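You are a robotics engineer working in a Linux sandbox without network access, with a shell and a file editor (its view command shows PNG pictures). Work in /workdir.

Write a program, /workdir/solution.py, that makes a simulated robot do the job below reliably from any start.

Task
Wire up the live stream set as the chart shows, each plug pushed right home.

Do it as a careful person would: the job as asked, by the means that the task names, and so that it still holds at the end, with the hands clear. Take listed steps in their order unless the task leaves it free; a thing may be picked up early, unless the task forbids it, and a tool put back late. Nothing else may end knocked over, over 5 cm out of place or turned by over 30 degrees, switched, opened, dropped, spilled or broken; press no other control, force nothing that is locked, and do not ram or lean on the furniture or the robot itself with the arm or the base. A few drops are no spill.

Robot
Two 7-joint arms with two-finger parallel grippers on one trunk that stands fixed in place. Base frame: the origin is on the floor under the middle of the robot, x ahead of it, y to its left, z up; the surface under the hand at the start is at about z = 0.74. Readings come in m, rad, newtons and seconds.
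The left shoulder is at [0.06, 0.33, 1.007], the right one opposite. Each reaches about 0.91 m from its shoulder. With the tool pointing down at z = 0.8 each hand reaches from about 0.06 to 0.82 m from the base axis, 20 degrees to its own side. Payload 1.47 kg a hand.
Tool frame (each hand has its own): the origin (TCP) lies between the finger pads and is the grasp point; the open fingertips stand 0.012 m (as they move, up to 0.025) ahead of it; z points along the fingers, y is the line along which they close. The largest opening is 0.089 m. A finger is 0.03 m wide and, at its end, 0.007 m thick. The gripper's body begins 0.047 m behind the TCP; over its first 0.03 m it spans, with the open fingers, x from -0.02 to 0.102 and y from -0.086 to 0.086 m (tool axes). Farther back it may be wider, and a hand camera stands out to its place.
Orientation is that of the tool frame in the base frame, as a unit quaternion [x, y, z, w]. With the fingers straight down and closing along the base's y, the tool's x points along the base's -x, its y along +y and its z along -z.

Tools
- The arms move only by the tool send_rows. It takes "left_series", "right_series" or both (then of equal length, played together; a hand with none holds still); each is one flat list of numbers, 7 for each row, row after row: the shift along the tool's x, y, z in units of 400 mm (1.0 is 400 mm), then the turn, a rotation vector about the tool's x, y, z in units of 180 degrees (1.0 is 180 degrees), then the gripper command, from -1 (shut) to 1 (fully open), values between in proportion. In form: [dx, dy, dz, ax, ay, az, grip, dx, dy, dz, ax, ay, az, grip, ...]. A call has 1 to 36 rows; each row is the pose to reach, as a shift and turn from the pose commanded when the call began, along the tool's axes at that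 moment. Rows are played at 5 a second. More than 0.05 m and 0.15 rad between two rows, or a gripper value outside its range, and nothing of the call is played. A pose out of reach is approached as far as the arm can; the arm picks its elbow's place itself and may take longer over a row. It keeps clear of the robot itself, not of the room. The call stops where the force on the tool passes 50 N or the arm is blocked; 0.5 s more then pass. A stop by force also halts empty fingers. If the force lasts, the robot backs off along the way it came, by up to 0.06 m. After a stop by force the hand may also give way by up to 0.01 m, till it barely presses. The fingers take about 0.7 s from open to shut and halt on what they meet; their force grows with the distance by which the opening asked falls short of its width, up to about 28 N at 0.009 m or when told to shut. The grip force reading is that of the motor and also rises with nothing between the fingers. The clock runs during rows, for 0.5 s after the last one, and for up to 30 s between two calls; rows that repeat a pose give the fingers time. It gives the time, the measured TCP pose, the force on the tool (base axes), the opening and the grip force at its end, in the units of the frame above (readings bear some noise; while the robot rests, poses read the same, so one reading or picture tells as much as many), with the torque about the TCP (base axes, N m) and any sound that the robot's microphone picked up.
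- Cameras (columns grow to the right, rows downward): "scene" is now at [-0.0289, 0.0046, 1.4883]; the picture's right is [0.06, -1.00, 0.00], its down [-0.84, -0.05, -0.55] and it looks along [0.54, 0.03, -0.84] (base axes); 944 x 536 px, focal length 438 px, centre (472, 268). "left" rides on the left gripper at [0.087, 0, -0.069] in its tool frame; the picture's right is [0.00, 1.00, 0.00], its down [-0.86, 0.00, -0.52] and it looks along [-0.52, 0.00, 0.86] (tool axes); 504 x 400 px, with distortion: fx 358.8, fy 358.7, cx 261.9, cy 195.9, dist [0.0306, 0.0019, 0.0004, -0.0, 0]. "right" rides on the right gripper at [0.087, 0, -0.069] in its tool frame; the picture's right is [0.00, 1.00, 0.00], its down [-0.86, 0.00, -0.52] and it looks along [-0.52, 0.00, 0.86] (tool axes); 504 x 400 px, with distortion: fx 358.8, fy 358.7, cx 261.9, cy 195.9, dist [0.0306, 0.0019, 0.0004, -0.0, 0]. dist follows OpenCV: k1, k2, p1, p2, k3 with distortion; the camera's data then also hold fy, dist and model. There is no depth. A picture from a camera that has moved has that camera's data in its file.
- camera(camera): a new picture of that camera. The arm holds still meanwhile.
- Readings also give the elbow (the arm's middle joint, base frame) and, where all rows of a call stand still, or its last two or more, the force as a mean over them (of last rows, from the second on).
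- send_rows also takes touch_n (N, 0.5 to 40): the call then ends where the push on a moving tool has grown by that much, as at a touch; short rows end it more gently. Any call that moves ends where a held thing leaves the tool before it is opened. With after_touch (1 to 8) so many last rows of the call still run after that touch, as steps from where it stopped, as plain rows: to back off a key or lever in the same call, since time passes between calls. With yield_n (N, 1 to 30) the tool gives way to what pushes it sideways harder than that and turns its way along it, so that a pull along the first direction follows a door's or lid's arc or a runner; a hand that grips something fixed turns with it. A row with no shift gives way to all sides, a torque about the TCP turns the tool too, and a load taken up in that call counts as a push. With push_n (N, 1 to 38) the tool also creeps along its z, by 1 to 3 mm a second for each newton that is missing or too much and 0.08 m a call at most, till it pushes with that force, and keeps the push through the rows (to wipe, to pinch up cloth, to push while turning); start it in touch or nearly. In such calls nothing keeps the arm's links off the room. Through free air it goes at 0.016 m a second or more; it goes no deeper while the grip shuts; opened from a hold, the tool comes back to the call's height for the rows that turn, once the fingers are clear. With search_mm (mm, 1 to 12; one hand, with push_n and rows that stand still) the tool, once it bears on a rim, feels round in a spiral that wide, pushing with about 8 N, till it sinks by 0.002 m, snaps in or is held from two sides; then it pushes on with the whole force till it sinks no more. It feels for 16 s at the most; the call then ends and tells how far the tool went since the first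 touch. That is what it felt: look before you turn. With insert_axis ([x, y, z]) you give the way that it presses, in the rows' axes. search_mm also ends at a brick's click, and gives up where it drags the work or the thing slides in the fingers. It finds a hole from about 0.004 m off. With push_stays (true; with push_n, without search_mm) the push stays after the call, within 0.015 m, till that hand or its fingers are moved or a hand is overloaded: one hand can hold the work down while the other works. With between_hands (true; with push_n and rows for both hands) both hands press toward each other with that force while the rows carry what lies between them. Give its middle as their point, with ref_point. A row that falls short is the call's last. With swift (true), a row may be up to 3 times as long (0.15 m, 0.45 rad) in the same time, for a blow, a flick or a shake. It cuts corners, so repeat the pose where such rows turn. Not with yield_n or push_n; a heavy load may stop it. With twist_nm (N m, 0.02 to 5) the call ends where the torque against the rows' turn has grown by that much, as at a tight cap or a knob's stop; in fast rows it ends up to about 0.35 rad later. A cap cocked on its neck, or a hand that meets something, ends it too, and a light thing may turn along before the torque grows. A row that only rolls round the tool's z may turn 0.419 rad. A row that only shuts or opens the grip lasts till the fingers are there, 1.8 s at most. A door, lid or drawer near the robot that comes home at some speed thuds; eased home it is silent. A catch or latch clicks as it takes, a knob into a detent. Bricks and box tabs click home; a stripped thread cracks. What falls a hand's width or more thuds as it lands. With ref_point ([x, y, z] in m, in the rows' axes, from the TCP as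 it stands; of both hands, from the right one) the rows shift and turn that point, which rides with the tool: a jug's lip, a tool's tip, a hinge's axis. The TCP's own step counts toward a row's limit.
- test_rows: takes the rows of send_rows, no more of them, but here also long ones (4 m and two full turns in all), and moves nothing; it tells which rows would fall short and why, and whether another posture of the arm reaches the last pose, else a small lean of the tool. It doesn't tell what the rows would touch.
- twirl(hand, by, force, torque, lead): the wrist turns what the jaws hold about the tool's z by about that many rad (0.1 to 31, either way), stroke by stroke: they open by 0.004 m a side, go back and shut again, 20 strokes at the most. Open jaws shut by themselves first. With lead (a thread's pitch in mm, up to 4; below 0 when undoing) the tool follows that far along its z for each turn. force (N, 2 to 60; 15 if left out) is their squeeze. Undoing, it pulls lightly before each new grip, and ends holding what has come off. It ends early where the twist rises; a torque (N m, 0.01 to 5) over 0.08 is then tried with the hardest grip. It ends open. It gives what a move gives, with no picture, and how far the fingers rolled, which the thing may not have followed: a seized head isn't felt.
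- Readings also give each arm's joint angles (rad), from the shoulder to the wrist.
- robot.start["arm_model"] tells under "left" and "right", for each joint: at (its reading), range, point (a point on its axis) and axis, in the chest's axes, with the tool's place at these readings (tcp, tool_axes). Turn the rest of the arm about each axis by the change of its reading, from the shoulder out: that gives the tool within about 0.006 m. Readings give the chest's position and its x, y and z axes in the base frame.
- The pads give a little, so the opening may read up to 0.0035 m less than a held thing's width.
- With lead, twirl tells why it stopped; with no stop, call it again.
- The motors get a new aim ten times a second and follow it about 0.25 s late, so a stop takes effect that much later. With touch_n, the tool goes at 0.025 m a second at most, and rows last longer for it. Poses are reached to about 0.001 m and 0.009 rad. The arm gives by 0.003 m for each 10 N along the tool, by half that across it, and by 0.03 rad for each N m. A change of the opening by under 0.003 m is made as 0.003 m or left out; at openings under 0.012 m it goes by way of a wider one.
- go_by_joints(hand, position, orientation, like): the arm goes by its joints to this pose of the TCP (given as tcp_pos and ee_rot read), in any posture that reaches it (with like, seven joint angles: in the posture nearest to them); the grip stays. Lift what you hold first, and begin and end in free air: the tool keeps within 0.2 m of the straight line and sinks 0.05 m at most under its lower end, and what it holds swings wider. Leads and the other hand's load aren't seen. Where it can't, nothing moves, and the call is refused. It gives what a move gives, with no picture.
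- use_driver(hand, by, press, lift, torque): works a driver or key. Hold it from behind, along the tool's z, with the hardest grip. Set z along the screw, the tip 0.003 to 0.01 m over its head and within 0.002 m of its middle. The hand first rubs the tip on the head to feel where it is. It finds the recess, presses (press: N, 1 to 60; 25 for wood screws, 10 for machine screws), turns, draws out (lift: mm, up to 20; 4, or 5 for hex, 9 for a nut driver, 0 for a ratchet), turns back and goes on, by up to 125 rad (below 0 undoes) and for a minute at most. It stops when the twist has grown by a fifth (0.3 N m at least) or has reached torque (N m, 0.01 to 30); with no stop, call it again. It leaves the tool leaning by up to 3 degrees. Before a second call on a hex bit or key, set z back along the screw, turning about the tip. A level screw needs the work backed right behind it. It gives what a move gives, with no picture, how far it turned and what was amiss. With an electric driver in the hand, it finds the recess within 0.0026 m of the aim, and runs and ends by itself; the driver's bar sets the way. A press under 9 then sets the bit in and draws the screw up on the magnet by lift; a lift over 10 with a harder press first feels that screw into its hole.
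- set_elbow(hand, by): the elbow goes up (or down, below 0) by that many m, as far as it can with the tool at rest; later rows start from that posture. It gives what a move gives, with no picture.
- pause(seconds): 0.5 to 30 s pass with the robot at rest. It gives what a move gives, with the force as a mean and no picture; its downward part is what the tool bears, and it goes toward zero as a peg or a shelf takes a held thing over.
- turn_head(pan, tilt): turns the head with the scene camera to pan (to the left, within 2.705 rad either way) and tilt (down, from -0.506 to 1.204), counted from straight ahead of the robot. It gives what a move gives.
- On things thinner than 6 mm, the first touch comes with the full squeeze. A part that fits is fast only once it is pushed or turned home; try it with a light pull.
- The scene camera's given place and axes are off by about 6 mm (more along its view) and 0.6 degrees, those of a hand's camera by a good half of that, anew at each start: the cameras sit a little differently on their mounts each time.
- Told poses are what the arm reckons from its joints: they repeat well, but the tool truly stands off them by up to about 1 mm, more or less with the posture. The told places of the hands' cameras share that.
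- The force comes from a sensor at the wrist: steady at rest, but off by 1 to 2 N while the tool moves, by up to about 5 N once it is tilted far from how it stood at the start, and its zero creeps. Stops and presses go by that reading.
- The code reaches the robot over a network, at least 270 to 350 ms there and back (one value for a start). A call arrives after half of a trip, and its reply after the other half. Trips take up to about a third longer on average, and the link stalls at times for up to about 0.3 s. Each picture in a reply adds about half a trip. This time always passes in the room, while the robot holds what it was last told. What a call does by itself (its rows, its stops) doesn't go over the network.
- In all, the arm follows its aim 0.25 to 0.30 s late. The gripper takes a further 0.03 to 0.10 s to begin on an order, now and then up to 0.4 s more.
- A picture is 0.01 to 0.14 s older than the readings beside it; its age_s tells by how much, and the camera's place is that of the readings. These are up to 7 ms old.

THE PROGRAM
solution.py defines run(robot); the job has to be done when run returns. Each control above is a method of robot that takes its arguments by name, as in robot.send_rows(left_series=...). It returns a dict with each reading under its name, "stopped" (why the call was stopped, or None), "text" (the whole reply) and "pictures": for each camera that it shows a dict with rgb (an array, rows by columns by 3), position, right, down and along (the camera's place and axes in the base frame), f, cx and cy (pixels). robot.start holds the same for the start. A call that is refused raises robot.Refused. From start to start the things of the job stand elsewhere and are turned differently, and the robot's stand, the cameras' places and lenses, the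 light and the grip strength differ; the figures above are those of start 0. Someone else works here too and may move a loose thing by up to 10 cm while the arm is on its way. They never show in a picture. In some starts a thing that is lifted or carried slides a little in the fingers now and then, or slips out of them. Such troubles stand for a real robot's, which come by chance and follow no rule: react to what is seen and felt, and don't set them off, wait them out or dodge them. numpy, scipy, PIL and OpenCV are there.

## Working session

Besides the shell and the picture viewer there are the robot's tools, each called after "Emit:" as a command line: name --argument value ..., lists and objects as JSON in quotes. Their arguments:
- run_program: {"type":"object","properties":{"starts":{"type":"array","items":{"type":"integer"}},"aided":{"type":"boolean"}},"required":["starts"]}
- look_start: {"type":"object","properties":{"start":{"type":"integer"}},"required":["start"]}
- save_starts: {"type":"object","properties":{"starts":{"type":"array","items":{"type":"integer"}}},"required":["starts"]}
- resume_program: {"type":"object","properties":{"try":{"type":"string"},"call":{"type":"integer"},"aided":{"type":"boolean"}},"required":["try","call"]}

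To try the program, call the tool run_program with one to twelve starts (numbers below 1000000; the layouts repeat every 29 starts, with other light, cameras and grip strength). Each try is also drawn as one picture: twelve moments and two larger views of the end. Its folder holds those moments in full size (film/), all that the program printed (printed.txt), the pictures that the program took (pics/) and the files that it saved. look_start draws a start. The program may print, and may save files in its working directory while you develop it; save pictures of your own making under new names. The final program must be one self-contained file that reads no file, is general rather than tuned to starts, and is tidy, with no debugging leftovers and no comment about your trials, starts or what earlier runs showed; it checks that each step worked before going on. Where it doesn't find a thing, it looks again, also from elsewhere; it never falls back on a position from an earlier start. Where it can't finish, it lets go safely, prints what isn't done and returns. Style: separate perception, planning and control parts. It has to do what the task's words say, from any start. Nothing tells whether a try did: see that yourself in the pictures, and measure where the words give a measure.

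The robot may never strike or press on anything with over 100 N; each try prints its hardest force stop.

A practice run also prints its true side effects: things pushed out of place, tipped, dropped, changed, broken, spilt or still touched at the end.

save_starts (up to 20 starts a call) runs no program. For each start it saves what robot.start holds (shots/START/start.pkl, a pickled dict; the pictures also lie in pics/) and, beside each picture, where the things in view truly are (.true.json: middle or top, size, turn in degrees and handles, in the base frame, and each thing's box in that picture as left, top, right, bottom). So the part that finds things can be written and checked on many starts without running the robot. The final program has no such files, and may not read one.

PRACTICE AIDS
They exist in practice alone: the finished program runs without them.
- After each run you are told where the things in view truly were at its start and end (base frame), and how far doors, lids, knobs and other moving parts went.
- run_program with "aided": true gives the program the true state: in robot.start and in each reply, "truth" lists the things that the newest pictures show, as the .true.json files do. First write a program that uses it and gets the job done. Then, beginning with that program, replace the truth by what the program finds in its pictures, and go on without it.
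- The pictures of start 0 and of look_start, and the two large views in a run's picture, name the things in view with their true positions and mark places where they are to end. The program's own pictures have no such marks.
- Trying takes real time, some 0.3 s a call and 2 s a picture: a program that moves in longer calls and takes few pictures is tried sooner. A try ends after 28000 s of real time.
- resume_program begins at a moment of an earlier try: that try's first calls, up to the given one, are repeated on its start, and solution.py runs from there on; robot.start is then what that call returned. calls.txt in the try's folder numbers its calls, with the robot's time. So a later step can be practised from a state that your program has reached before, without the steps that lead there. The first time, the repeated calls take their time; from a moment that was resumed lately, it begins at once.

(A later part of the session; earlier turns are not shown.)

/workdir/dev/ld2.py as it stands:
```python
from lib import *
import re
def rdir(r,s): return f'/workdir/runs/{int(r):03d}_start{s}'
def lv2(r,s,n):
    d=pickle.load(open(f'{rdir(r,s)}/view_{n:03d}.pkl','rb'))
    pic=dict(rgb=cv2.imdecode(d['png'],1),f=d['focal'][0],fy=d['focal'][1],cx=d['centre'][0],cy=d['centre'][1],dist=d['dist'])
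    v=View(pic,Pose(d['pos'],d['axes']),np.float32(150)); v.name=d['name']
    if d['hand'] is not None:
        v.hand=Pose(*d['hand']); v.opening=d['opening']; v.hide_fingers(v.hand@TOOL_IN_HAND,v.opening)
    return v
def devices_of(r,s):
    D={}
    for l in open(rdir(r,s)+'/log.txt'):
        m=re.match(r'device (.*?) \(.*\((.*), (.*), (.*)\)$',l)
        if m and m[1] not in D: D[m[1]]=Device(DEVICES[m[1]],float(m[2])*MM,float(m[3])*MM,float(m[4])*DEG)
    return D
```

```bash
cd /workdir; sed -n '560,573p;608,700p' runs/023_start32/log.txt | cut -c1-230; cat dev/vv.py dev/vg.py
```

```text
      . l 561.5 [488.2, -42.1, 847.6] [-2.3, -0.1, 0.0] err [0.1, -0.4, 0.3] 0.1 F [0.4, 0.0, -0.2] w 88.8 J [0.4, 0.5, 0.3, 1.8, -0.2, 0.9, -2.3] 
      . l 570.3 [360.4, -42.8, 997.6] [-2.3, -0.1, 0.0] err [0.4, -1.1, 0.3] 0.1 F [0.2, 0.1, -0.0] w 88.8 J [0.5, 0.0, 0.4, 1.9, -0.0, 1.2, -2.3] 
      . l 574.5 [298.8, 499.3, 982.2] [65.2, -0.1, 0.4] err [-1.1, 0.8, 2.2] 0.4 F [-0.1, -0.3, 0.1] w 88.8 J [-0.2, -0.7, -0.4, 2.6, -0.2, 1.3, -2.4] 
      view 90 scene
  changed microphone 0.0
  changed mixer 0.0
  changed charger 0.0
  changed phone dock 0.0
  changed ring light 0.0
  loose green [(0.75, 'mini jack', [480.0, 2.0], -17.6)]
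  loose red [(0.79, 'USB-A', [536.0, -44.0], -5.6)]
  rank green lead to phone dock AUDIO buried 0.06 hemmed 0.00 fence 0.0
  rank red lead to charger SOUND buried 0.90 hemmed 0.00 fence 0.0
NEXT green lead to phone dock AUDIO
  watch creep [1.3, 1.6] (669.0, -237.7, 8.9) felt 3.2 seen 3.0 snap False
      . r 618.7 [642.5, -217.3, 793.8] [8.8, 0.4, 0.5] err [-0.2, -0.2, -0.1] 0.2 F [4.7, -0.0, -4.1] w 12.0 J [-0.3, 0.7, 0.6, 1.7, -0.5, 0.9, -2.8] 
      swung left [486.2, 80.7, 899.4] [0.1, -1.6, -0.6] [ 0.145  0.168  0.403  2.054 -0.093  0.939 -1.761]
      test right [654.6, -222.4, 793.5] [9.0, -0.2, 20.2] every row is in reach
      test left [692.3, -170.2, 813.5] [114.3, 69.4, 13.5] every row is in reach
  hold green lead to phone dock AUDIO left roll 0.45 spot [40.0, 45.4] z [-0.16  0.93  0.34] cam [ 0.14 -0.32  0.94] room 23.9
      . r 624.2 [641.7, -224.4, 791.9] [9.0, 0.8, 26.2] err [-2.1, 1.7, -0.9] 0.4 F [-0.5, 1.1, -2.5] w 12.0 J [-0.7, 1.0, 1.0, 1.6, -0.4, 0.9, -3.0] [('the right wrist leant on something, up to 14 N', '')]
      . l 628.5 [592.7, -118.7, 870.6] [114.9, 69.8, 14.0] err [-1.5, -0.5, 2.0] 0.4 F [-0.5, -0.5, 0.7] w 0.0 J [-0.2, 0.9, 0.9, 1.7, 1.4, 0.4, -2.3] 
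      . l 634.8 [692.8, -169.6, 840.6] [114.5, 69.2, 13.6] err [0.0, -0.6, 0.5] 0.3 F [-0.4, -0.6, 0.8] w 0.0 J [0.2, 1.2, 0.7, 1.1, 1.1, 0.5, -1.9] 
      . l 636.8 [692.6, -169.4, 830.2] [114.4, 69.2, 13.5] err [-8.8, 0.3, 4.0] 0.2 F [-0.5, -0.5, 0.7] w 0.0 J [0.2, 1.2, 0.7, 1.1, 1.1, 0.5, -2.0] [('stopped', "stopped in row 6 (left hand): the force on the tool changed by as m
  steady touch [0.3, 0.8, 1.7]
      . l 638.2 [693.5, -169.8, 829.9] [113.6, 68.9, 12.3] err [-5.6, -0.4, 1.5] 0.6 F [-5.9, -0.5, 2.6] w 0.0 J [0.2, 1.2, 0.7, 1.1, 1.1, 0.5, -1.9] 
      . l 639.7 [694.1, -170.2, 829.1] [113.3, 68.6, 11.8] err [-10.6, -0.3, 2.9] 1.0 F [-12.1, 5.9, 9.9] w 0.0 J [0.2, 1.2, 0.7, 1.1, 1.1, 0.5, -1.9] 
      . l 641.1 [693.7, -170.3, 829.0] [111.7, 68.7, 10.3] err [-14.8, -2.3, 2.9] 1.3 F [-14.7, -1.9, 3.7] w 0.0 J [0.2, 1.2, 0.7, 1.1, 1.1, 0.5, -2.0] 
      . l 642.5 [693.7, -170.3, 829.0] [111.8, 68.7, 10.5] err [-18.2, -1.0, 5.2] 1.2 F [-17.9, 3.6, 11.4] w 0.0 J [0.2, 1.2, 0.7, 1.1, 1.1, 0.5, -1.9] 
      . l 643.8 [693.6, -170.3, 829.0] [111.4, 68.7, 10.0] err [-20.8, -1.8, 4.5] 1.4 F [-19.9, 2.1, 10.0] w 0.0 J [0.2, 1.2, 0.7, 1.1, 1.1, 0.5, -2.0] 
      . l 644.8 [693.5, -170.0, 828.9] [110.8, 68.9, 9.5] err [-22.6, -2.2, 4.7] 1.5 F [-22.2, 0.3, 7.8] w 0.0 J [0.2, 1.2, 0.7, 1.1, 1.1, 0.5, -2.0] 
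      . l 645.9 [693.6, -170.0, 828.9] [111.0, 68.8, 9.5] err [-23.7, -2.1, 5.8] 1.5 F [-23.2, 2.8, 10.4] w 0.0 J [0.2, 1.2, 0.7, 1.1, 1.1, 0.5, -2.0] 
      . r 651.5 [644.0, -223.1, 791.5] [9.3, 1.6, 26.3] err [-7.0, 1.4, -0.8] 1.2 F [-10.8, -0.9, 3.2] w 12.0 J [-0.8, 1.1, 1.1, 1.6, -0.6, 1.0, -2.9] [('the right wrist leant on something, up to 11 N', '')]
      view 99 right
  creep 0.0 0.13
  gap fit 0.39 [-3.7, 2.2, 0.0] [0.0, -0.9, -2.0]
  watch creep False None felt 3.3 seen 3.7 snap False
      . r 657.7 [646.7, -222.5, 791.2] [9.5, 1.9, 26.3] err [-8.1, 3.2, -3.1] 1.6 F [-13.6, 1.8, 1.6] w 12.0 J [-0.7, 1.1, 1.1, 1.6, -0.5, 1.0, -3.0] [('the right wrist leant on something, up to 15 N', '')]
      view 100 right
  creep -0.0 0.13
  gap fit 0.4 [-1.8, 2.0, 0.0] [0.0, 0.8, -1.4]
  watch creep False None felt 0.6 seen 1.8 snap False
      . r 663.9 [653.1, -221.9, 791.3] [9.5, 1.7, 26.2] err [-6.2, 2.4, -3.5] 1.4 F [-7.8, 0.6, -2.1] w 12.0 J [-0.7, 1.1, 1.1, 1.5, -0.6, 1.0, -3.0] [('the right wrist leant on something, up to 14 N', '')]
      view 101 right
  creep -0.0 0.13
  gap fit 0.37 [5.4, 2.2, 0.1] [0.0, 1.5, -0.1]
  watch creep False None felt -5.9 seen -5.4 snap False
      . r 665.9 [652.7, -222.2, 791.5] [9.3, 2.1, 26.2] err [-0.4, -0.1, 0.3] 0.4 F [5.5, -2.3, -2.8] w 12.0 J [-0.7, 1.1, 1.1, 1.5, -0.6, 1.0, -2.9] 
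      . l 668.5 [693.4, -169.7, 829.2] [111.8, 68.9, 10.5] err [-0.2, 0.2, 0.4] 0.4 F [-1.8, -1.4, 1.2] w 0.0 J [0.2, 1.2, 0.7, 1.1, 1.1, 0.5, -2.0] 
      . l 669.7 [692.1, -171.3, 841.1] [114.3, 69.7, 13.2] err [-0.9, 0.5, -0.8] 0.4 F [-0.7, -0.8, 0.6] w 0.0 J [0.2, 1.2, 0.7, 1.1, 1.1, 0.5, -2.0] 
      . l 674.8 [487.6, 81.6, 899.5] [44.7, -0.2, 0.5] err [1.6, -0.3, 0.1] 0.3 F [0.6, -0.4, 0.0] w 0.0 J [0.1, 0.2, 0.4, 2.0, -0.1, 0.9, -1.8] 
      . r 676.8 [650.5, -213.3, 793.4] [8.8, 2.0, 0.6] err [-1.2, -0.1, 0.1] 0.8 F [2.3, -2.4, -0.7] w 12.0 J [-0.5, 0.9, 0.9, 1.6, -0.8, 1.1, -2.7] 
      . l 681.3 [299.0, 499.8, 979.8] [65.3, -0.1, -0.2] err [-0.6, 0.8, -0.2] 0.4 F [0.2, -0.5, 0.1] w 88.8 J [-0.3, -0.7, -0.2, 2.6, -0.2, 1.2, -2.5] 
      . r 682.3 [650.5, -213.3, 793.5] [9.0, 2.3, 0.4] err [-0.0, 0.0, 0.1] 0.3 F [4.8, -1.8, -1.7] w 12.0 J [-0.5, 0.9, 0.9, 1.6, -0.8, 1.1, -2.7] 
      . r 684.4 [650.3, -213.3, 793.8] [9.0, 2.3, 0.4] err [-0.2, 0.0, 0.4] 0.3 F [0.1, 0.4, -0.3] w 23.7 J [-0.5, 0.9, 0.9, 1.6, -0.8, 1.1, -2.7] 
      . r 685.8 [648.8, -212.2, 847.2] [9.0, 2.3, 0.4] err [-1.5, 1.3, 0.1] 0.3 F [-0.2, 0.7, -0.6] w 23.7 J [-0.5, 0.8, 1.0, 1.5, -0.7, 1.2, -2.7] 
      . r 688.3 [594.8, -218.4, 846.7] [9.1, 0.2, 0.2] err [-0.7, 0.4, -0.3] 0.3 F [0.1, 0.4, -0.2] w 88.8 J [-0.7, 0.7, 1.0, 1.8, -0.7, 1.0, -2.7] 
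      view 102 right
inspect green lead to phone dock AUDIO (669.0, -237.7, 8.9) (673.8, -233.6, 4.8)
  gap fit 0.72 [-4.5, -0.4, -0.0] [-0.1, 0.8, 0.6]
      test right [659.5, -206.9, 793.6] [4.8, 0.0, -11.2] every row is in reach
      . r 691.6 [647.4, -211.3, 819.2] [5.0, -0.2, 0.1] err [0.1, 0.5, 0.2] 0.4 F [-0.4, 0.1, -0.4] w 23.7 J [-0.5, 0.8, 0.9, 1.6, -0.7, 1.1, -2.6] 
      . r 693.8 [647.8, -212.0, 794.3] [4.6, -0.1, 0.2] err [0.4, -0.3, 0.3] 0.3 F [0.2, 0.5, -0.4] w 23.7 J [-0.5, 0.9, 0.9, 1.6, -0.8, 1.0, -2.6] 
      . r 695.5 [647.6, -211.8, 794.0] [4.6, 0.0, -0.2] err [0.2, -0.1, 0.0] 0.3 F [-0.3, 1.3, -0.3] w 11.5 J [-0.5, 0.9, 0.9, 1.6, -0.8, 1.0, -2.6] 
  width 11.5 z 0.0
      view 103 right
      . r 701.6 [654.6, -210.1, 794.1] [4.9, 0.6, -0.1] err [-1.3, 0.5, 0.1] 0.6 F [-5.3, 3.3, 1.2] w 11.5 J [-0.4, 0.9, 0.9, 1.6, -0.7, 1.1, -2.6] 
      view 104 right
  creep 0.7 0.21
  gap fit 0.38 [-0.1, -1.4, -0.0] [-0.1, -0.6, -0.3]
  watch creep [1.9, 2.1] (675.7, -231.5, 4.8) felt -0.5 seen 0.1 snap False
      . r 703.3 [654.6, -210.1, 794.1] [4.9, 0.5, -0.1] err [0.0, 0.0, 0.0] 0.1 F [-0.7, 4.0, -0.5] w 11.5 J [-0.4, 0.9, 0.9, 1.6, -0.7, 1.1, -2.6] 
      swung left [486.9, 89.3, 900.3] [0.8, 0.8, 0.3] [ 0.068  0.159  0.463  2.068 -0.089  0.935 -1.778]
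      test right [662.3, -215.5, 792.8] [4.8, 0.0, 20.2] every row is in reach
      test left [702.6, -165.9, 813.5] [114.3, 69.4, 13.5] every row is in reach
  hold green lead to phone dock AUDIO left roll 0.45 spot [39.9, 45.9] z [-0.16  0.93  0.34] cam [ 0.14 -0.32  0.94] room 23.0
      . r 709.7 [655.4, -218.9, 792.2] [4.7, 0.8, 25.4] err [0.1, -0.1, 0.1] 0.5 F [-3.3, 2.9, 0.4] w 11.5 J [-0.7, 1.1, 1.0, 1.6, -0.5, 0.9, -2.9] 
      . l 714.8 [602.1, -116.4, 869.1] [113.4, 69.3, 12.6] err [-0.6, 0.6, -0.1] 0.3 F [-0.7, -0.6, 0.9] w 0.0 J [-0.2, 1.0, 1.0, 1.7, 1.3, 0.3, -2.3] 
      . l 721.1 [702.7, -165.2, 839.7] [114.6, 69.5, 13.7] err [1.0, -0.3, 0.4] 0.1 F [-0.5, -1.0, 0.8] w 0.0 J [0.1, 1.2, 0.7, 1.1, 1.0, 0.5, -1.9] 
      . l 723.1 [703.5, -166.0, 830.5] [114.4, 69.4, 13.5] err [-9.5, -0.0, 3.2] 0.1 F [-0.7, -0.5, 1.1] w 0.0 J [0.1, 1.3, 0.7, 1.1, 0.9, 0.5, -1.9] [('stopped', "stopped in row 5 (left hand): the force on the tool changed by as 
  steady touch [0.9, -0.1, 2.0]
      . l 724.7 [703.3, -166.2, 829.8] [113.7, 68.9, 12.6] err [-5.0, 0.5, 1.7] 0.6 F [-5.7, 0.9, 3.4] w 0.0 J [0.1, 1.3, 0.7, 1.1, 0.9, 0.5, -1.9] 
      . l 726.3 [703.7, -166.4, 829.0] [113.6, 68.5, 12.3] err [-10.0, -0.2, 3.1] 1.1 F [-11.1, 0.1, 4.7] w 0.0 J [0.2, 1.3, 0.7, 1.1, 0.9, 0.5, -1.9] 
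      . l 727.8 [703.7, -166.4, 828.9] [113.2, 68.5, 11.7] err [-14.5, 0.0, 4.9] 1.2 F [-15.5, 3.7, 9.9] w 0.0 J [0.2, 1.3, 0.7, 1.1, 0.9, 0.5, -1.9] 
      . l 729.0 [703.6, -166.4, 828.9] [112.5, 68.6, 11.1] err [-17.8, -1.3, 5.0] 1.2 F [-18.6, 1.1, 8.8] w 0.0 J [0.2, 1.3, 0.7, 1.1, 0.9, 0.5, -1.9] 
      . l 730.2 [703.5, -166.4, 828.9] [112.1, 68.6, 10.7] err [-20.1, -1.3, 5.4] 1.3 F [-20.7, 1.8, 8.8] w 0.0 J [0.2, 1.3, 0.7, 1.1, 0.9, 0.5, -1.9] 
      . l 731.3 [703.5, -166.4, 828.9] [111.9, 68.7, 10.4] err [-21.7, -2.0, 6.1] 1.3 F [-21.5, 0.8, 9.7] w 0.0 J [0.1, 1.3, 0.7, 1.1, 0.9, 0.5, -1.9] 
      . l 732.3 [703.4, -166.4, 828.9] [111.6, 68.7, 10.1] err [-23.2, -1.8, 6.3] 1.4 F [-23.6, 2.0, 10.1] w 0.0 J [0.1, 1.3, 0.7, 1.1, 0.9, 0.5, -1.9] 
      . r 737.9 [657.9, -218.6, 792.5] [4.8, 1.0, 25.3] err [-2.9, -1.5, 0.4] 0.6 F [-6.0, -2.1, 1.6] w 11.5 J [-0.7, 1.1, 1.0, 1.6, -0.5, 1.0, -2.9] [('heard', 'snap')]
      . r 740.4 [658.4, -218.7, 792.5] [4.9, 1.3, 25.4] err [-3.7, 0.3, -0.8] 0.8 F [-8.6, -0.1, 2.1] w 11.5 J [-0.7, 1.1, 1.0, 1.6, -0.5, 1.0, -2.9] 
      view 105 right
  creep 0.06 0.21
  gap fit 0.43 [3.1, -1.6, -0.0] [0.1, -0.2, -1.3]
  watch creep False None felt -3.4 seen -3.1 snap True
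      . r 742.2 [658.3, -218.6, 792.5] [4.8, 1.1, 25.3] err [-0.1, 0.1, -0.0] 0.2 F [2.0, 0.2, -0.4] w 11.5 J [-0.7, 1.1, 1.0, 1.6, -0.5, 1.0, -2.9] 
      . l 744.9 [702.7, -166.2, 829.2] [112.3, 68.8, 10.8] err [-0.1, 0.7, 0.4] 0.3 F [-1.8, -0.2, 1.7] w 0.0 J [0.1, 1.3, 0.7, 1.1, 0.9, 0.5, -1.9] 
      . l 746.1 [702.1, -166.6, 840.8] [115.0, 69.5, 13.8] err [-0.4, 0.6, -0.4] 0.4 F [-0.0, -0.6, 1.0] w 0.0 J [0.1, 1.2, 0.7, 1.1, 1.0, 0.5, -1.9] 
      . l 750.9 [487.1, 91.0, 899.9] [44.9, 0.2, 0.1] err [1.3, 1.1, -0.4] 0.3 F [0.6, 0.0, -0.1] w 0.0 J [0.0, 0.2, 0.5, 2.1, -0.1, 0.9, -1.8] 
      . r 753.0 [657.6, -209.9, 794.3] [4.8, 1.4, -0.9] err [-0.1, 0.1, -0.1] 0.5 F [-0.7, 2.4, 0.6] w 11.5 J [-0.4, 0.9, 0.8, 1.5, -0.7, 1.1, -2.6] 
      . l 757.5 [301.8, 501.2, 979.9] [64.6, 0.0, 0.0] err [1.8, -1.1, -0.1] 0.4 F [0.3, -0.1, 0.2] w 88.8 J [-0.4, -0.6, -0.2, 2.6, -0.1, 1.2, -2.5] 
      . r 759.1 [657.5, -210.9, 794.5] [4.7, 1.4, -0.7] err [-0.3, -0.9, 0.1] 0.4 F [-0.1, 0.3, -0.6] w 23.7 J [-0.4, 0.9, 0.8, 1.5, -0.7, 1.1, -2.6] 
      . r 760.5 [657.7, -210.0, 847.6] [4.7, 1.4, -0.7] err [-0.0, 0.0, 0.6] 0.4 F [-0.1, 0.3, -0.5] w 23.7 J [-0.4, 0.8, 0.9, 1.5, -0.7, 1.2, -2.6] 
      . r 765.1 [300.4, -499.8, 980.0] [-65.1, 0.3, 0.1] err [-0.0, 0.4, 0.0] 0.3 F [-0.3, 0.3, -0.5] w 88.8 J [-1.1, -0.7, 0.4, 2.5, 0.3, 1.3, -2.9] 
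      swung right [300.3, -499.7, 980.0] [-0.1, 0.1, 0.0] [-0.051 -0.709 -0.464  2.546 -0.305  1.264 -2.321]
      view 106 scene
  changed microphone 0.0
  changed mixer 0.0
from ld2 import *
r=sys.argv[1]; ims=[]
for n in sys.argv[2:]:
    v=lv2(r,*map(int,n.split(":"))); im=show(v); im=np.ascontiguousarray(im[130:410,220:724] if v.name=='scene' else im[::-1,::-1]); cv2.putText(im,n,(5,20),0,0.7,(0,0,255),2); ims.append(im)
mont(ims,'../v/b.png',min(3,len(ims)),1.0)
from ld2 import *
def grasp_pics(r,s,n):
    g=pickle.load(open(f'{rdir(r,s)}/grasp_{n:03d}.pkl','rb')); hand=Pose(*g['hand']); ims=[]
    plug=Plug(g['lead'],KINDS[g['kind']],Pose(*g['plug']))
    for k in (n-2,n-1,n):
        v=lv2(r,s,k); im=show(v)
        for side in (1,-1):
            q=hand.to_outer(np.array([[-15,0,0],[15,0,0],[15,7,0],[-15,7,0]])*MM*[1,side,1]+[0,side*g['opening']/2,-FINGER_LENGTH])
            cv2.polylines(im,[v.project(q).round().astype(np.int32)],True,(0,0,0),1)
        c=v.project(plug.middle).astype(int); im=np.pad(im,((150,150),(150,150),(0,0)))[c[1]+30:c[1]+270,c[0]+30:c[0]+270]
        ims.append(cv2.resize(im[::-1,::-1],(400,400)))
    m=np.full((400,400,3),255,np.uint8); P=lambda p:((plug.middle-p)[...,[1,0]]*4000+200).astype(np.int32)
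    for c in g['cords']:
        h=(c[2]-TABLE_Z)/0.03; x,y=P(c)
        if min(x,y)>=0: m[max(y-2,0):y+2,max(x-2,0):x+2]=(255*max(1-h,0),0,255*min(h,1))
    cv2.polylines(m,[cv2.convexHull(P(plug.corners(0)))],True,(0,160,0),1)
    for side in (1,-1):
        q=hand.to_outer(np.array([[-15,0,0],[15,0,0],[15,7,0],[-15,7,0]])*MM*[1,side,1]+[0,side*g['opening']/2,-FINGER_LENGTH]); cv2.polylines(m,[P(q)],True,(0,0,0),1)
    return ims+[m]
if __name__=='__main__':
    r=sys.argv[1]; mont(sum([grasp_pics(r,*map(int,n.split(":"))) for n in sys.argv[2:]],[]),'../v/a.png',4,0.85)
```

```bash
cd /workdir/dev; ls ../runs/023_start32/grasp*; sed -n '712,900p' ../runs/023_start32/log.txt | grep -E 'grasp|examined|SETBACK|view .* scene|width' | cut -c1-200; python3 vv.py 23 32:90 32:106 32:109 32:110 32:111 32:112 32:113 32:114 32:98 32:99 32:102 32:103
```

```text
../runs/023_start32/grasp_010.pkl
../runs/023_start32/grasp_019.pkl
../runs/023_start32/grasp_030.pkl
../runs/023_start32/grasp_040.pkl
../runs/023_start32/grasp_049.pkl
../runs/023_start32/grasp_058.pkl
../runs/023_start32/grasp_068.pkl
../runs/023_start32/grasp_078.pkl
../runs/023_start32/grasp_089.pkl
../runs/023_start32/grasp_093.pkl
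../runs/023_start32/grasp_114.pkl
../runs/023_start32/grasp_121.pkl
../runs/023_start32/grasp_128.pkl
../runs/023_start32/grasp_135.pkl
../runs/023_start32/grasp_142.pkl
../runs/023_start32/grasp_149.pkl
../runs/023_start32/grasp_153.pkl
  examined USB-A [595.4, -50.1, 745.1] 36.8 rough off [2.6, 2.1, -0.0]
  grasp red lead to charger SOUND right BLOCKED cost 53.9 open 13.7 angles [-0.4, 0.0, 0.0] hold [136.8, 66.4, -20.4] place [549.8, -24.3, 745.1]
SETBACK ['red lead to charger SOUND'] the fingers came down on something
      view 115 scene
  examined USB-A [595.9, -49.9, 745.1] 36.3 rough off [2.1, 1.9, -0.0]
  grasp red lead to charger SOUND right BLOCKED cost 76.7 open 24.7 angles [36.3, 0.0, 0.0] hold [38.0, 0.0, -24.7] place [549.8, -24.3, 745.1]
SETBACK ['red lead to charger SOUND'] the fingers came down on something
      view 122 scene
  examined USB-A [595.9, -50.0, 745.1] 36.2 rough off [2.1, 2.0, -0.0]
  grasp red lead to charger SOUND right BLOCKED cost 58.8 open 14.5 angles [0.7, 0.0, 0.0] hold [139.0, 63.8, -20.4] place [549.8, -24.3, 745.1]
SETBACK ['red lead to charger SOUND'] the fingers came down on something
      view 129 scene
  examined USB-A [596.1, -49.8, 745.1] 35.8 rough off [1.9, 1.8, -0.0]
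  grasp red lead to charger SOUND left BLOCKED cost 73.0 open 24.7 angles [35.8, 0.0, 0.0] hold [15.0, -0.0, -24.7] place [549.8, -24.3, 745.1]
SETBACK ['red lead to charger SOUND'] the fingers came down on something
      view 136 scene
  examined USB-A [596.3, -49.7, 745.1] 35.3 rough off [1.7, 1.7, -0.0]
  grasp red lead to charger SOUND left BLOCKED cost 53.8 open 24.7 angles [35.3, 0.0, 0.0] hold [15.0, 0.0, -21.4] place [549.8, -24.3, 745.1]
SETBACK ['red lead to charger SOUND'] the fingers came down on something
      view 143 scene
```

View /workdir/v/b.png

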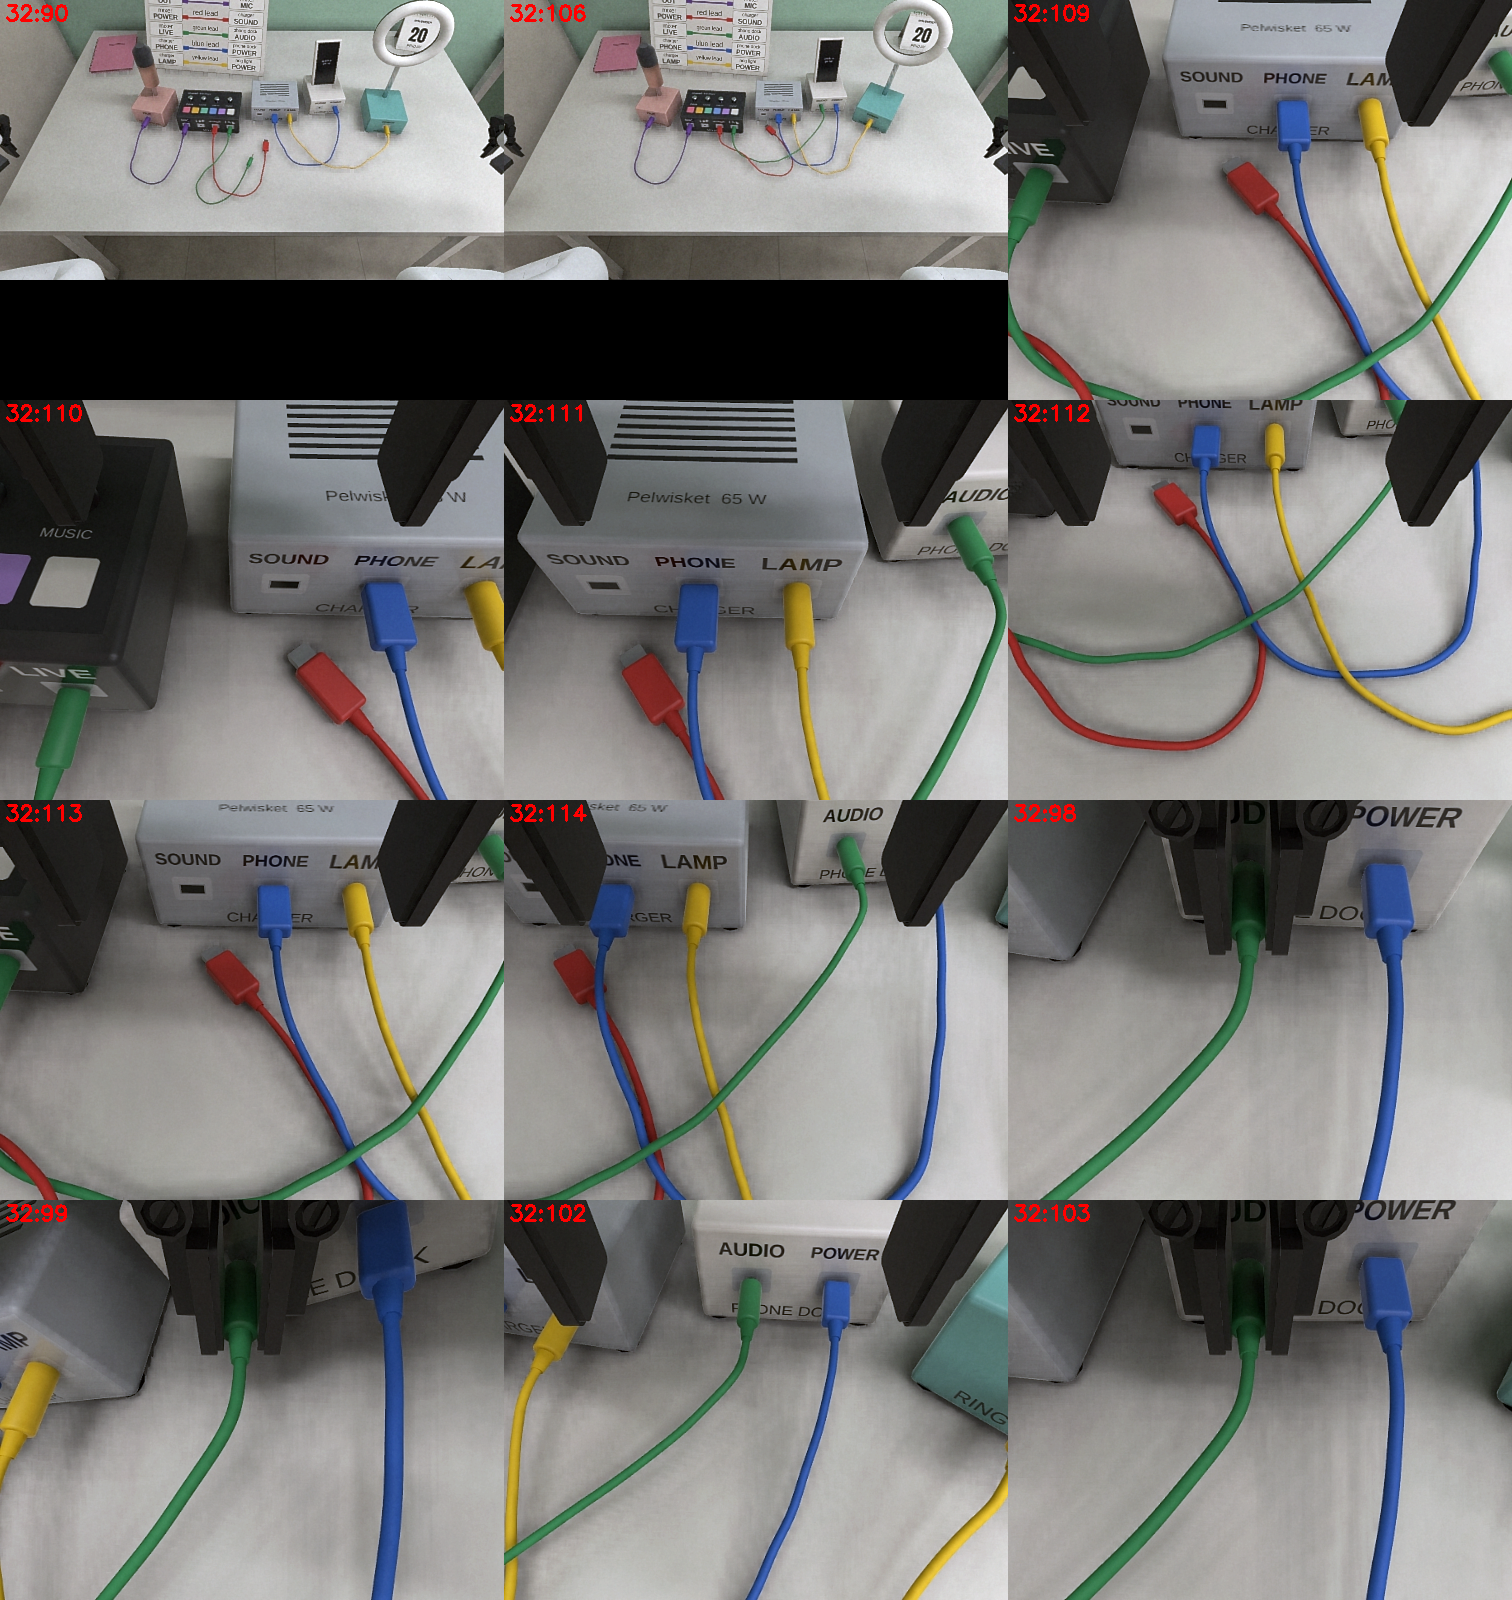

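```bash
cd /workdir; grep -c 'leant' runs/02[13]_*/log.txt; grep -n 'leant' runs/02[13]_*/log.txt | cut -c1-260 | head -20; grep -n -E "stopped.*50|passed" runs/023_start{57,63}/log.txt | cut -c1-400; sed -n '860,960p' runs/023_start32/log.txt | grep -E 'grasp|examined|SETBACK|view .* scene|width' | cut -c1-200
```

```text
runs/021_start10/log.txt:0
runs/021_start13/log.txt:0
runs/021_start16/log.txt:0
runs/021_start18/log.txt:0
runs/021_start30/log.txt:0
runs/021_start33/log.txt:0
runs/021_start34/log.txt:0
runs/021_start37/log.txt:0
runs/023_start32/log.txt:4
runs/023_start33/log.txt:0
runs/023_start43/log.txt:0
runs/023_start45/log.txt:1
runs/023_start50/log.txt:0
runs/023_start53/log.txt:0
runs/023_start54/log.txt:0
runs/023_start57/log.txt:4
runs/023_start59/log.txt:0
runs/023_start63/log.txt:0
runs/023_start32/log.txt:614:      . r 624.2 [641.7, -224.4, 791.9] [9.0, 0.8, 26.2] err [-2.1, 1.7, -0.9] 0.4 F [-0.5, 1.1, -2.5] w 12.0 J [-0.7, 1.0, 1.0, 1.6, -0.4, 0.9, -3.0] [('the right wrist leant on something, up to 14 N', '')]
runs/023_start32/log.txt:626:      . r 651.5 [644.0, -223.1, 791.5] [9.3, 1.6, 26.3] err [-7.0, 1.4, -0.8] 1.2 F [-10.8, -0.9, 3.2] w 12.0 J [-0.8, 1.1, 1.1, 1.6, -0.6, 1.0, -2.9] [('the right wrist leant on something, up to 11 N', '')]
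runs/023_start32/log.txt:631:      . r 657.7 [646.7, -222.5, 791.2] [9.5, 1.9, 26.3] err [-8.1, 3.2, -3.1] 1.6 F [-13.6, 1.8, 1.6] w 12.0 J [-0.7, 1.1, 1.1, 1.6, -0.5, 1.0, -3.0] [('the right wrist leant on something, up to 15 N', '')]
runs/023_start32/log.txt:636:      . r 663.9 [653.1, -221.9, 791.3] [9.5, 1.7, 26.2] err [-6.2, 2.4, -3.5] 1.4 F [-7.8, 0.6, -2.1] w 12.0 J [-0.7, 1.1, 1.1, 1.5, -0.6, 1.0, -3.0] [('the right wrist leant on something, up to 14 N', '')]
runs/023_start45/log.txt:649:      . r 693.8 [709.2, -65.8, 791.6] [6.9, 1.2, 25.9] err [-8.9, 3.1, -2.6] 1.1 F [-12.7, 2.0, 0.7] w 11.7 J [-0.1, 1.1, 0.7, 1.1, -0.2, 1.0, -3.0] [('the right wrist leant on something, up to 4 N', ''), ('heard', 'snap')]
runs/023_start57/log.txt:700:      . r 756.8 [732.9, -205.8, 792.2] [5.0, 0.8, 26.1] err [-2.7, 3.0, -1.3] 0.3 F [-0.3, 0.2, -4.3] w 11.9 J [-0.4, 1.2, 0.8, 1.1, -0.3, 1.1, -3.1] [('the right wrist leant on something, up to 8 N', '')]
runs/023_start57/log.txt:732:      . r 825.9 [735.5, -205.5, 792.4] [5.2, 1.2, 26.0] err [-5.1, 3.8, -1.6] 0.4 F [-4.4, 2.4, -1.1] w 11.6 J [-0.4, 1.2, 0.9, 1.0, -0.4, 1.2, -3.0] [('the right wrist leant on something, up to 15 N', '')]
runs/023_start57/log.txt:737:      . r 832.2 [742.7, -204.8, 792.5] [5.2, 1.6, 25.8] err [-4.8, 2.9, -0.9] 0.9 F [-8.2, 1.3, 1.4] w 11.9 J [-0.4, 1.3, 0.9, 0.9, -0.4, 1.2, -3.0] [('the right wrist leant on something, up to 17 N', '')]
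runs/023_start57/log.txt:781:      . r 906.1 [750.7, -198.8, 791.7] [1.8, 1.0, 25.4] err [-3.5, 2.6, -1.0] 0.6 F [-9.9, 0.6, 1.6] w 11.6 J [-0.3, 1.2, 0.9, 1.0, -0.4, 1.2, -3.0] [('the right wrist leant on something, up to 5 N', '')]
runs/023_start57/log.txt:711:      . l 781.2 [782.0, -159.3, 829.0] [142.1, 68.2, 10.2] err [-24.6, -1.6, 11.6] 1.7 F [-2.3, -0.5, 3.2] w 0.0 J [0.6, 1.4, 0.2, 0.6, 1.6, 0.2, -1.8] [('stopped', 'stopped in row 3 (left hand): the force on the tool passed its limit at 50 N (the readings are from after the stop); the commanded pose is now the measured one'), ('stopped in row 3 (left hand)', 'the forc
runs/023_start63/log.txt:406:      . r 452.7 [778.1, 94.6, 828.7] [-119.7, 69.3, 0.7] err [-19.1, 4.5, 8.7] 0.9 F [-1.2, -2.8, 1.4] w 0.0 J [0.1, 1.2, 0.7, 1.0, 1.3, 0.3, -2.1] [('stopped', 'stopped in row 2 (right hand): the force on the tool passed its limit at 50 N (the readings are from after the stop); the commanded pose is now the measured one'), ('stopped in row 2 (right hand)', 'the force 
  examined USB-A [596.3, -49.7, 745.1] 35.3 rough off [1.7, 1.7, -0.0]
  grasp red lead to charger SOUND left BLOCKED cost 53.8 open 24.7 angles [35.3, 0.0, 0.0] hold [15.0, 0.0, -21.4] place [549.8, -24.3, 745.1]
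SETBACK ['red lead to charger SOUND'] the fingers came down on something
      view 143 scene
  examined USB-A [600.9, -51.4, 745.1] 31.4 rough off [1.1, 1.4, -0.0]
  grasp red lead to charger SOUND right LOOSE cost 13.3 open 15.5 angles [26.5, 0.0, 0.0] hold [87.6, 4.3, -20.4] place [549.8, -24.3, 745.1]
  width 3.5 z -0.2
SETBACK ['red lead to charger SOUND'] the plug had to be laid out first
      view 150 scene
  examined USB-A [592.1, 10.0, 748.1] -0.4 rough off [7.9, 2.0, -3.0]
  grasp red lead to charger SOUND right LOOSE cost 7.0 open 28.0 angles [-0.4, 4.4, 0.0] hold [44.0, 0.0, -18.5] place [549.8, -24.3, 745.1]
  width 10.9 z 0.2
SETBACK ['red lead to charger SOUND'] the plug had to be laid out first
      view 154 scene
```

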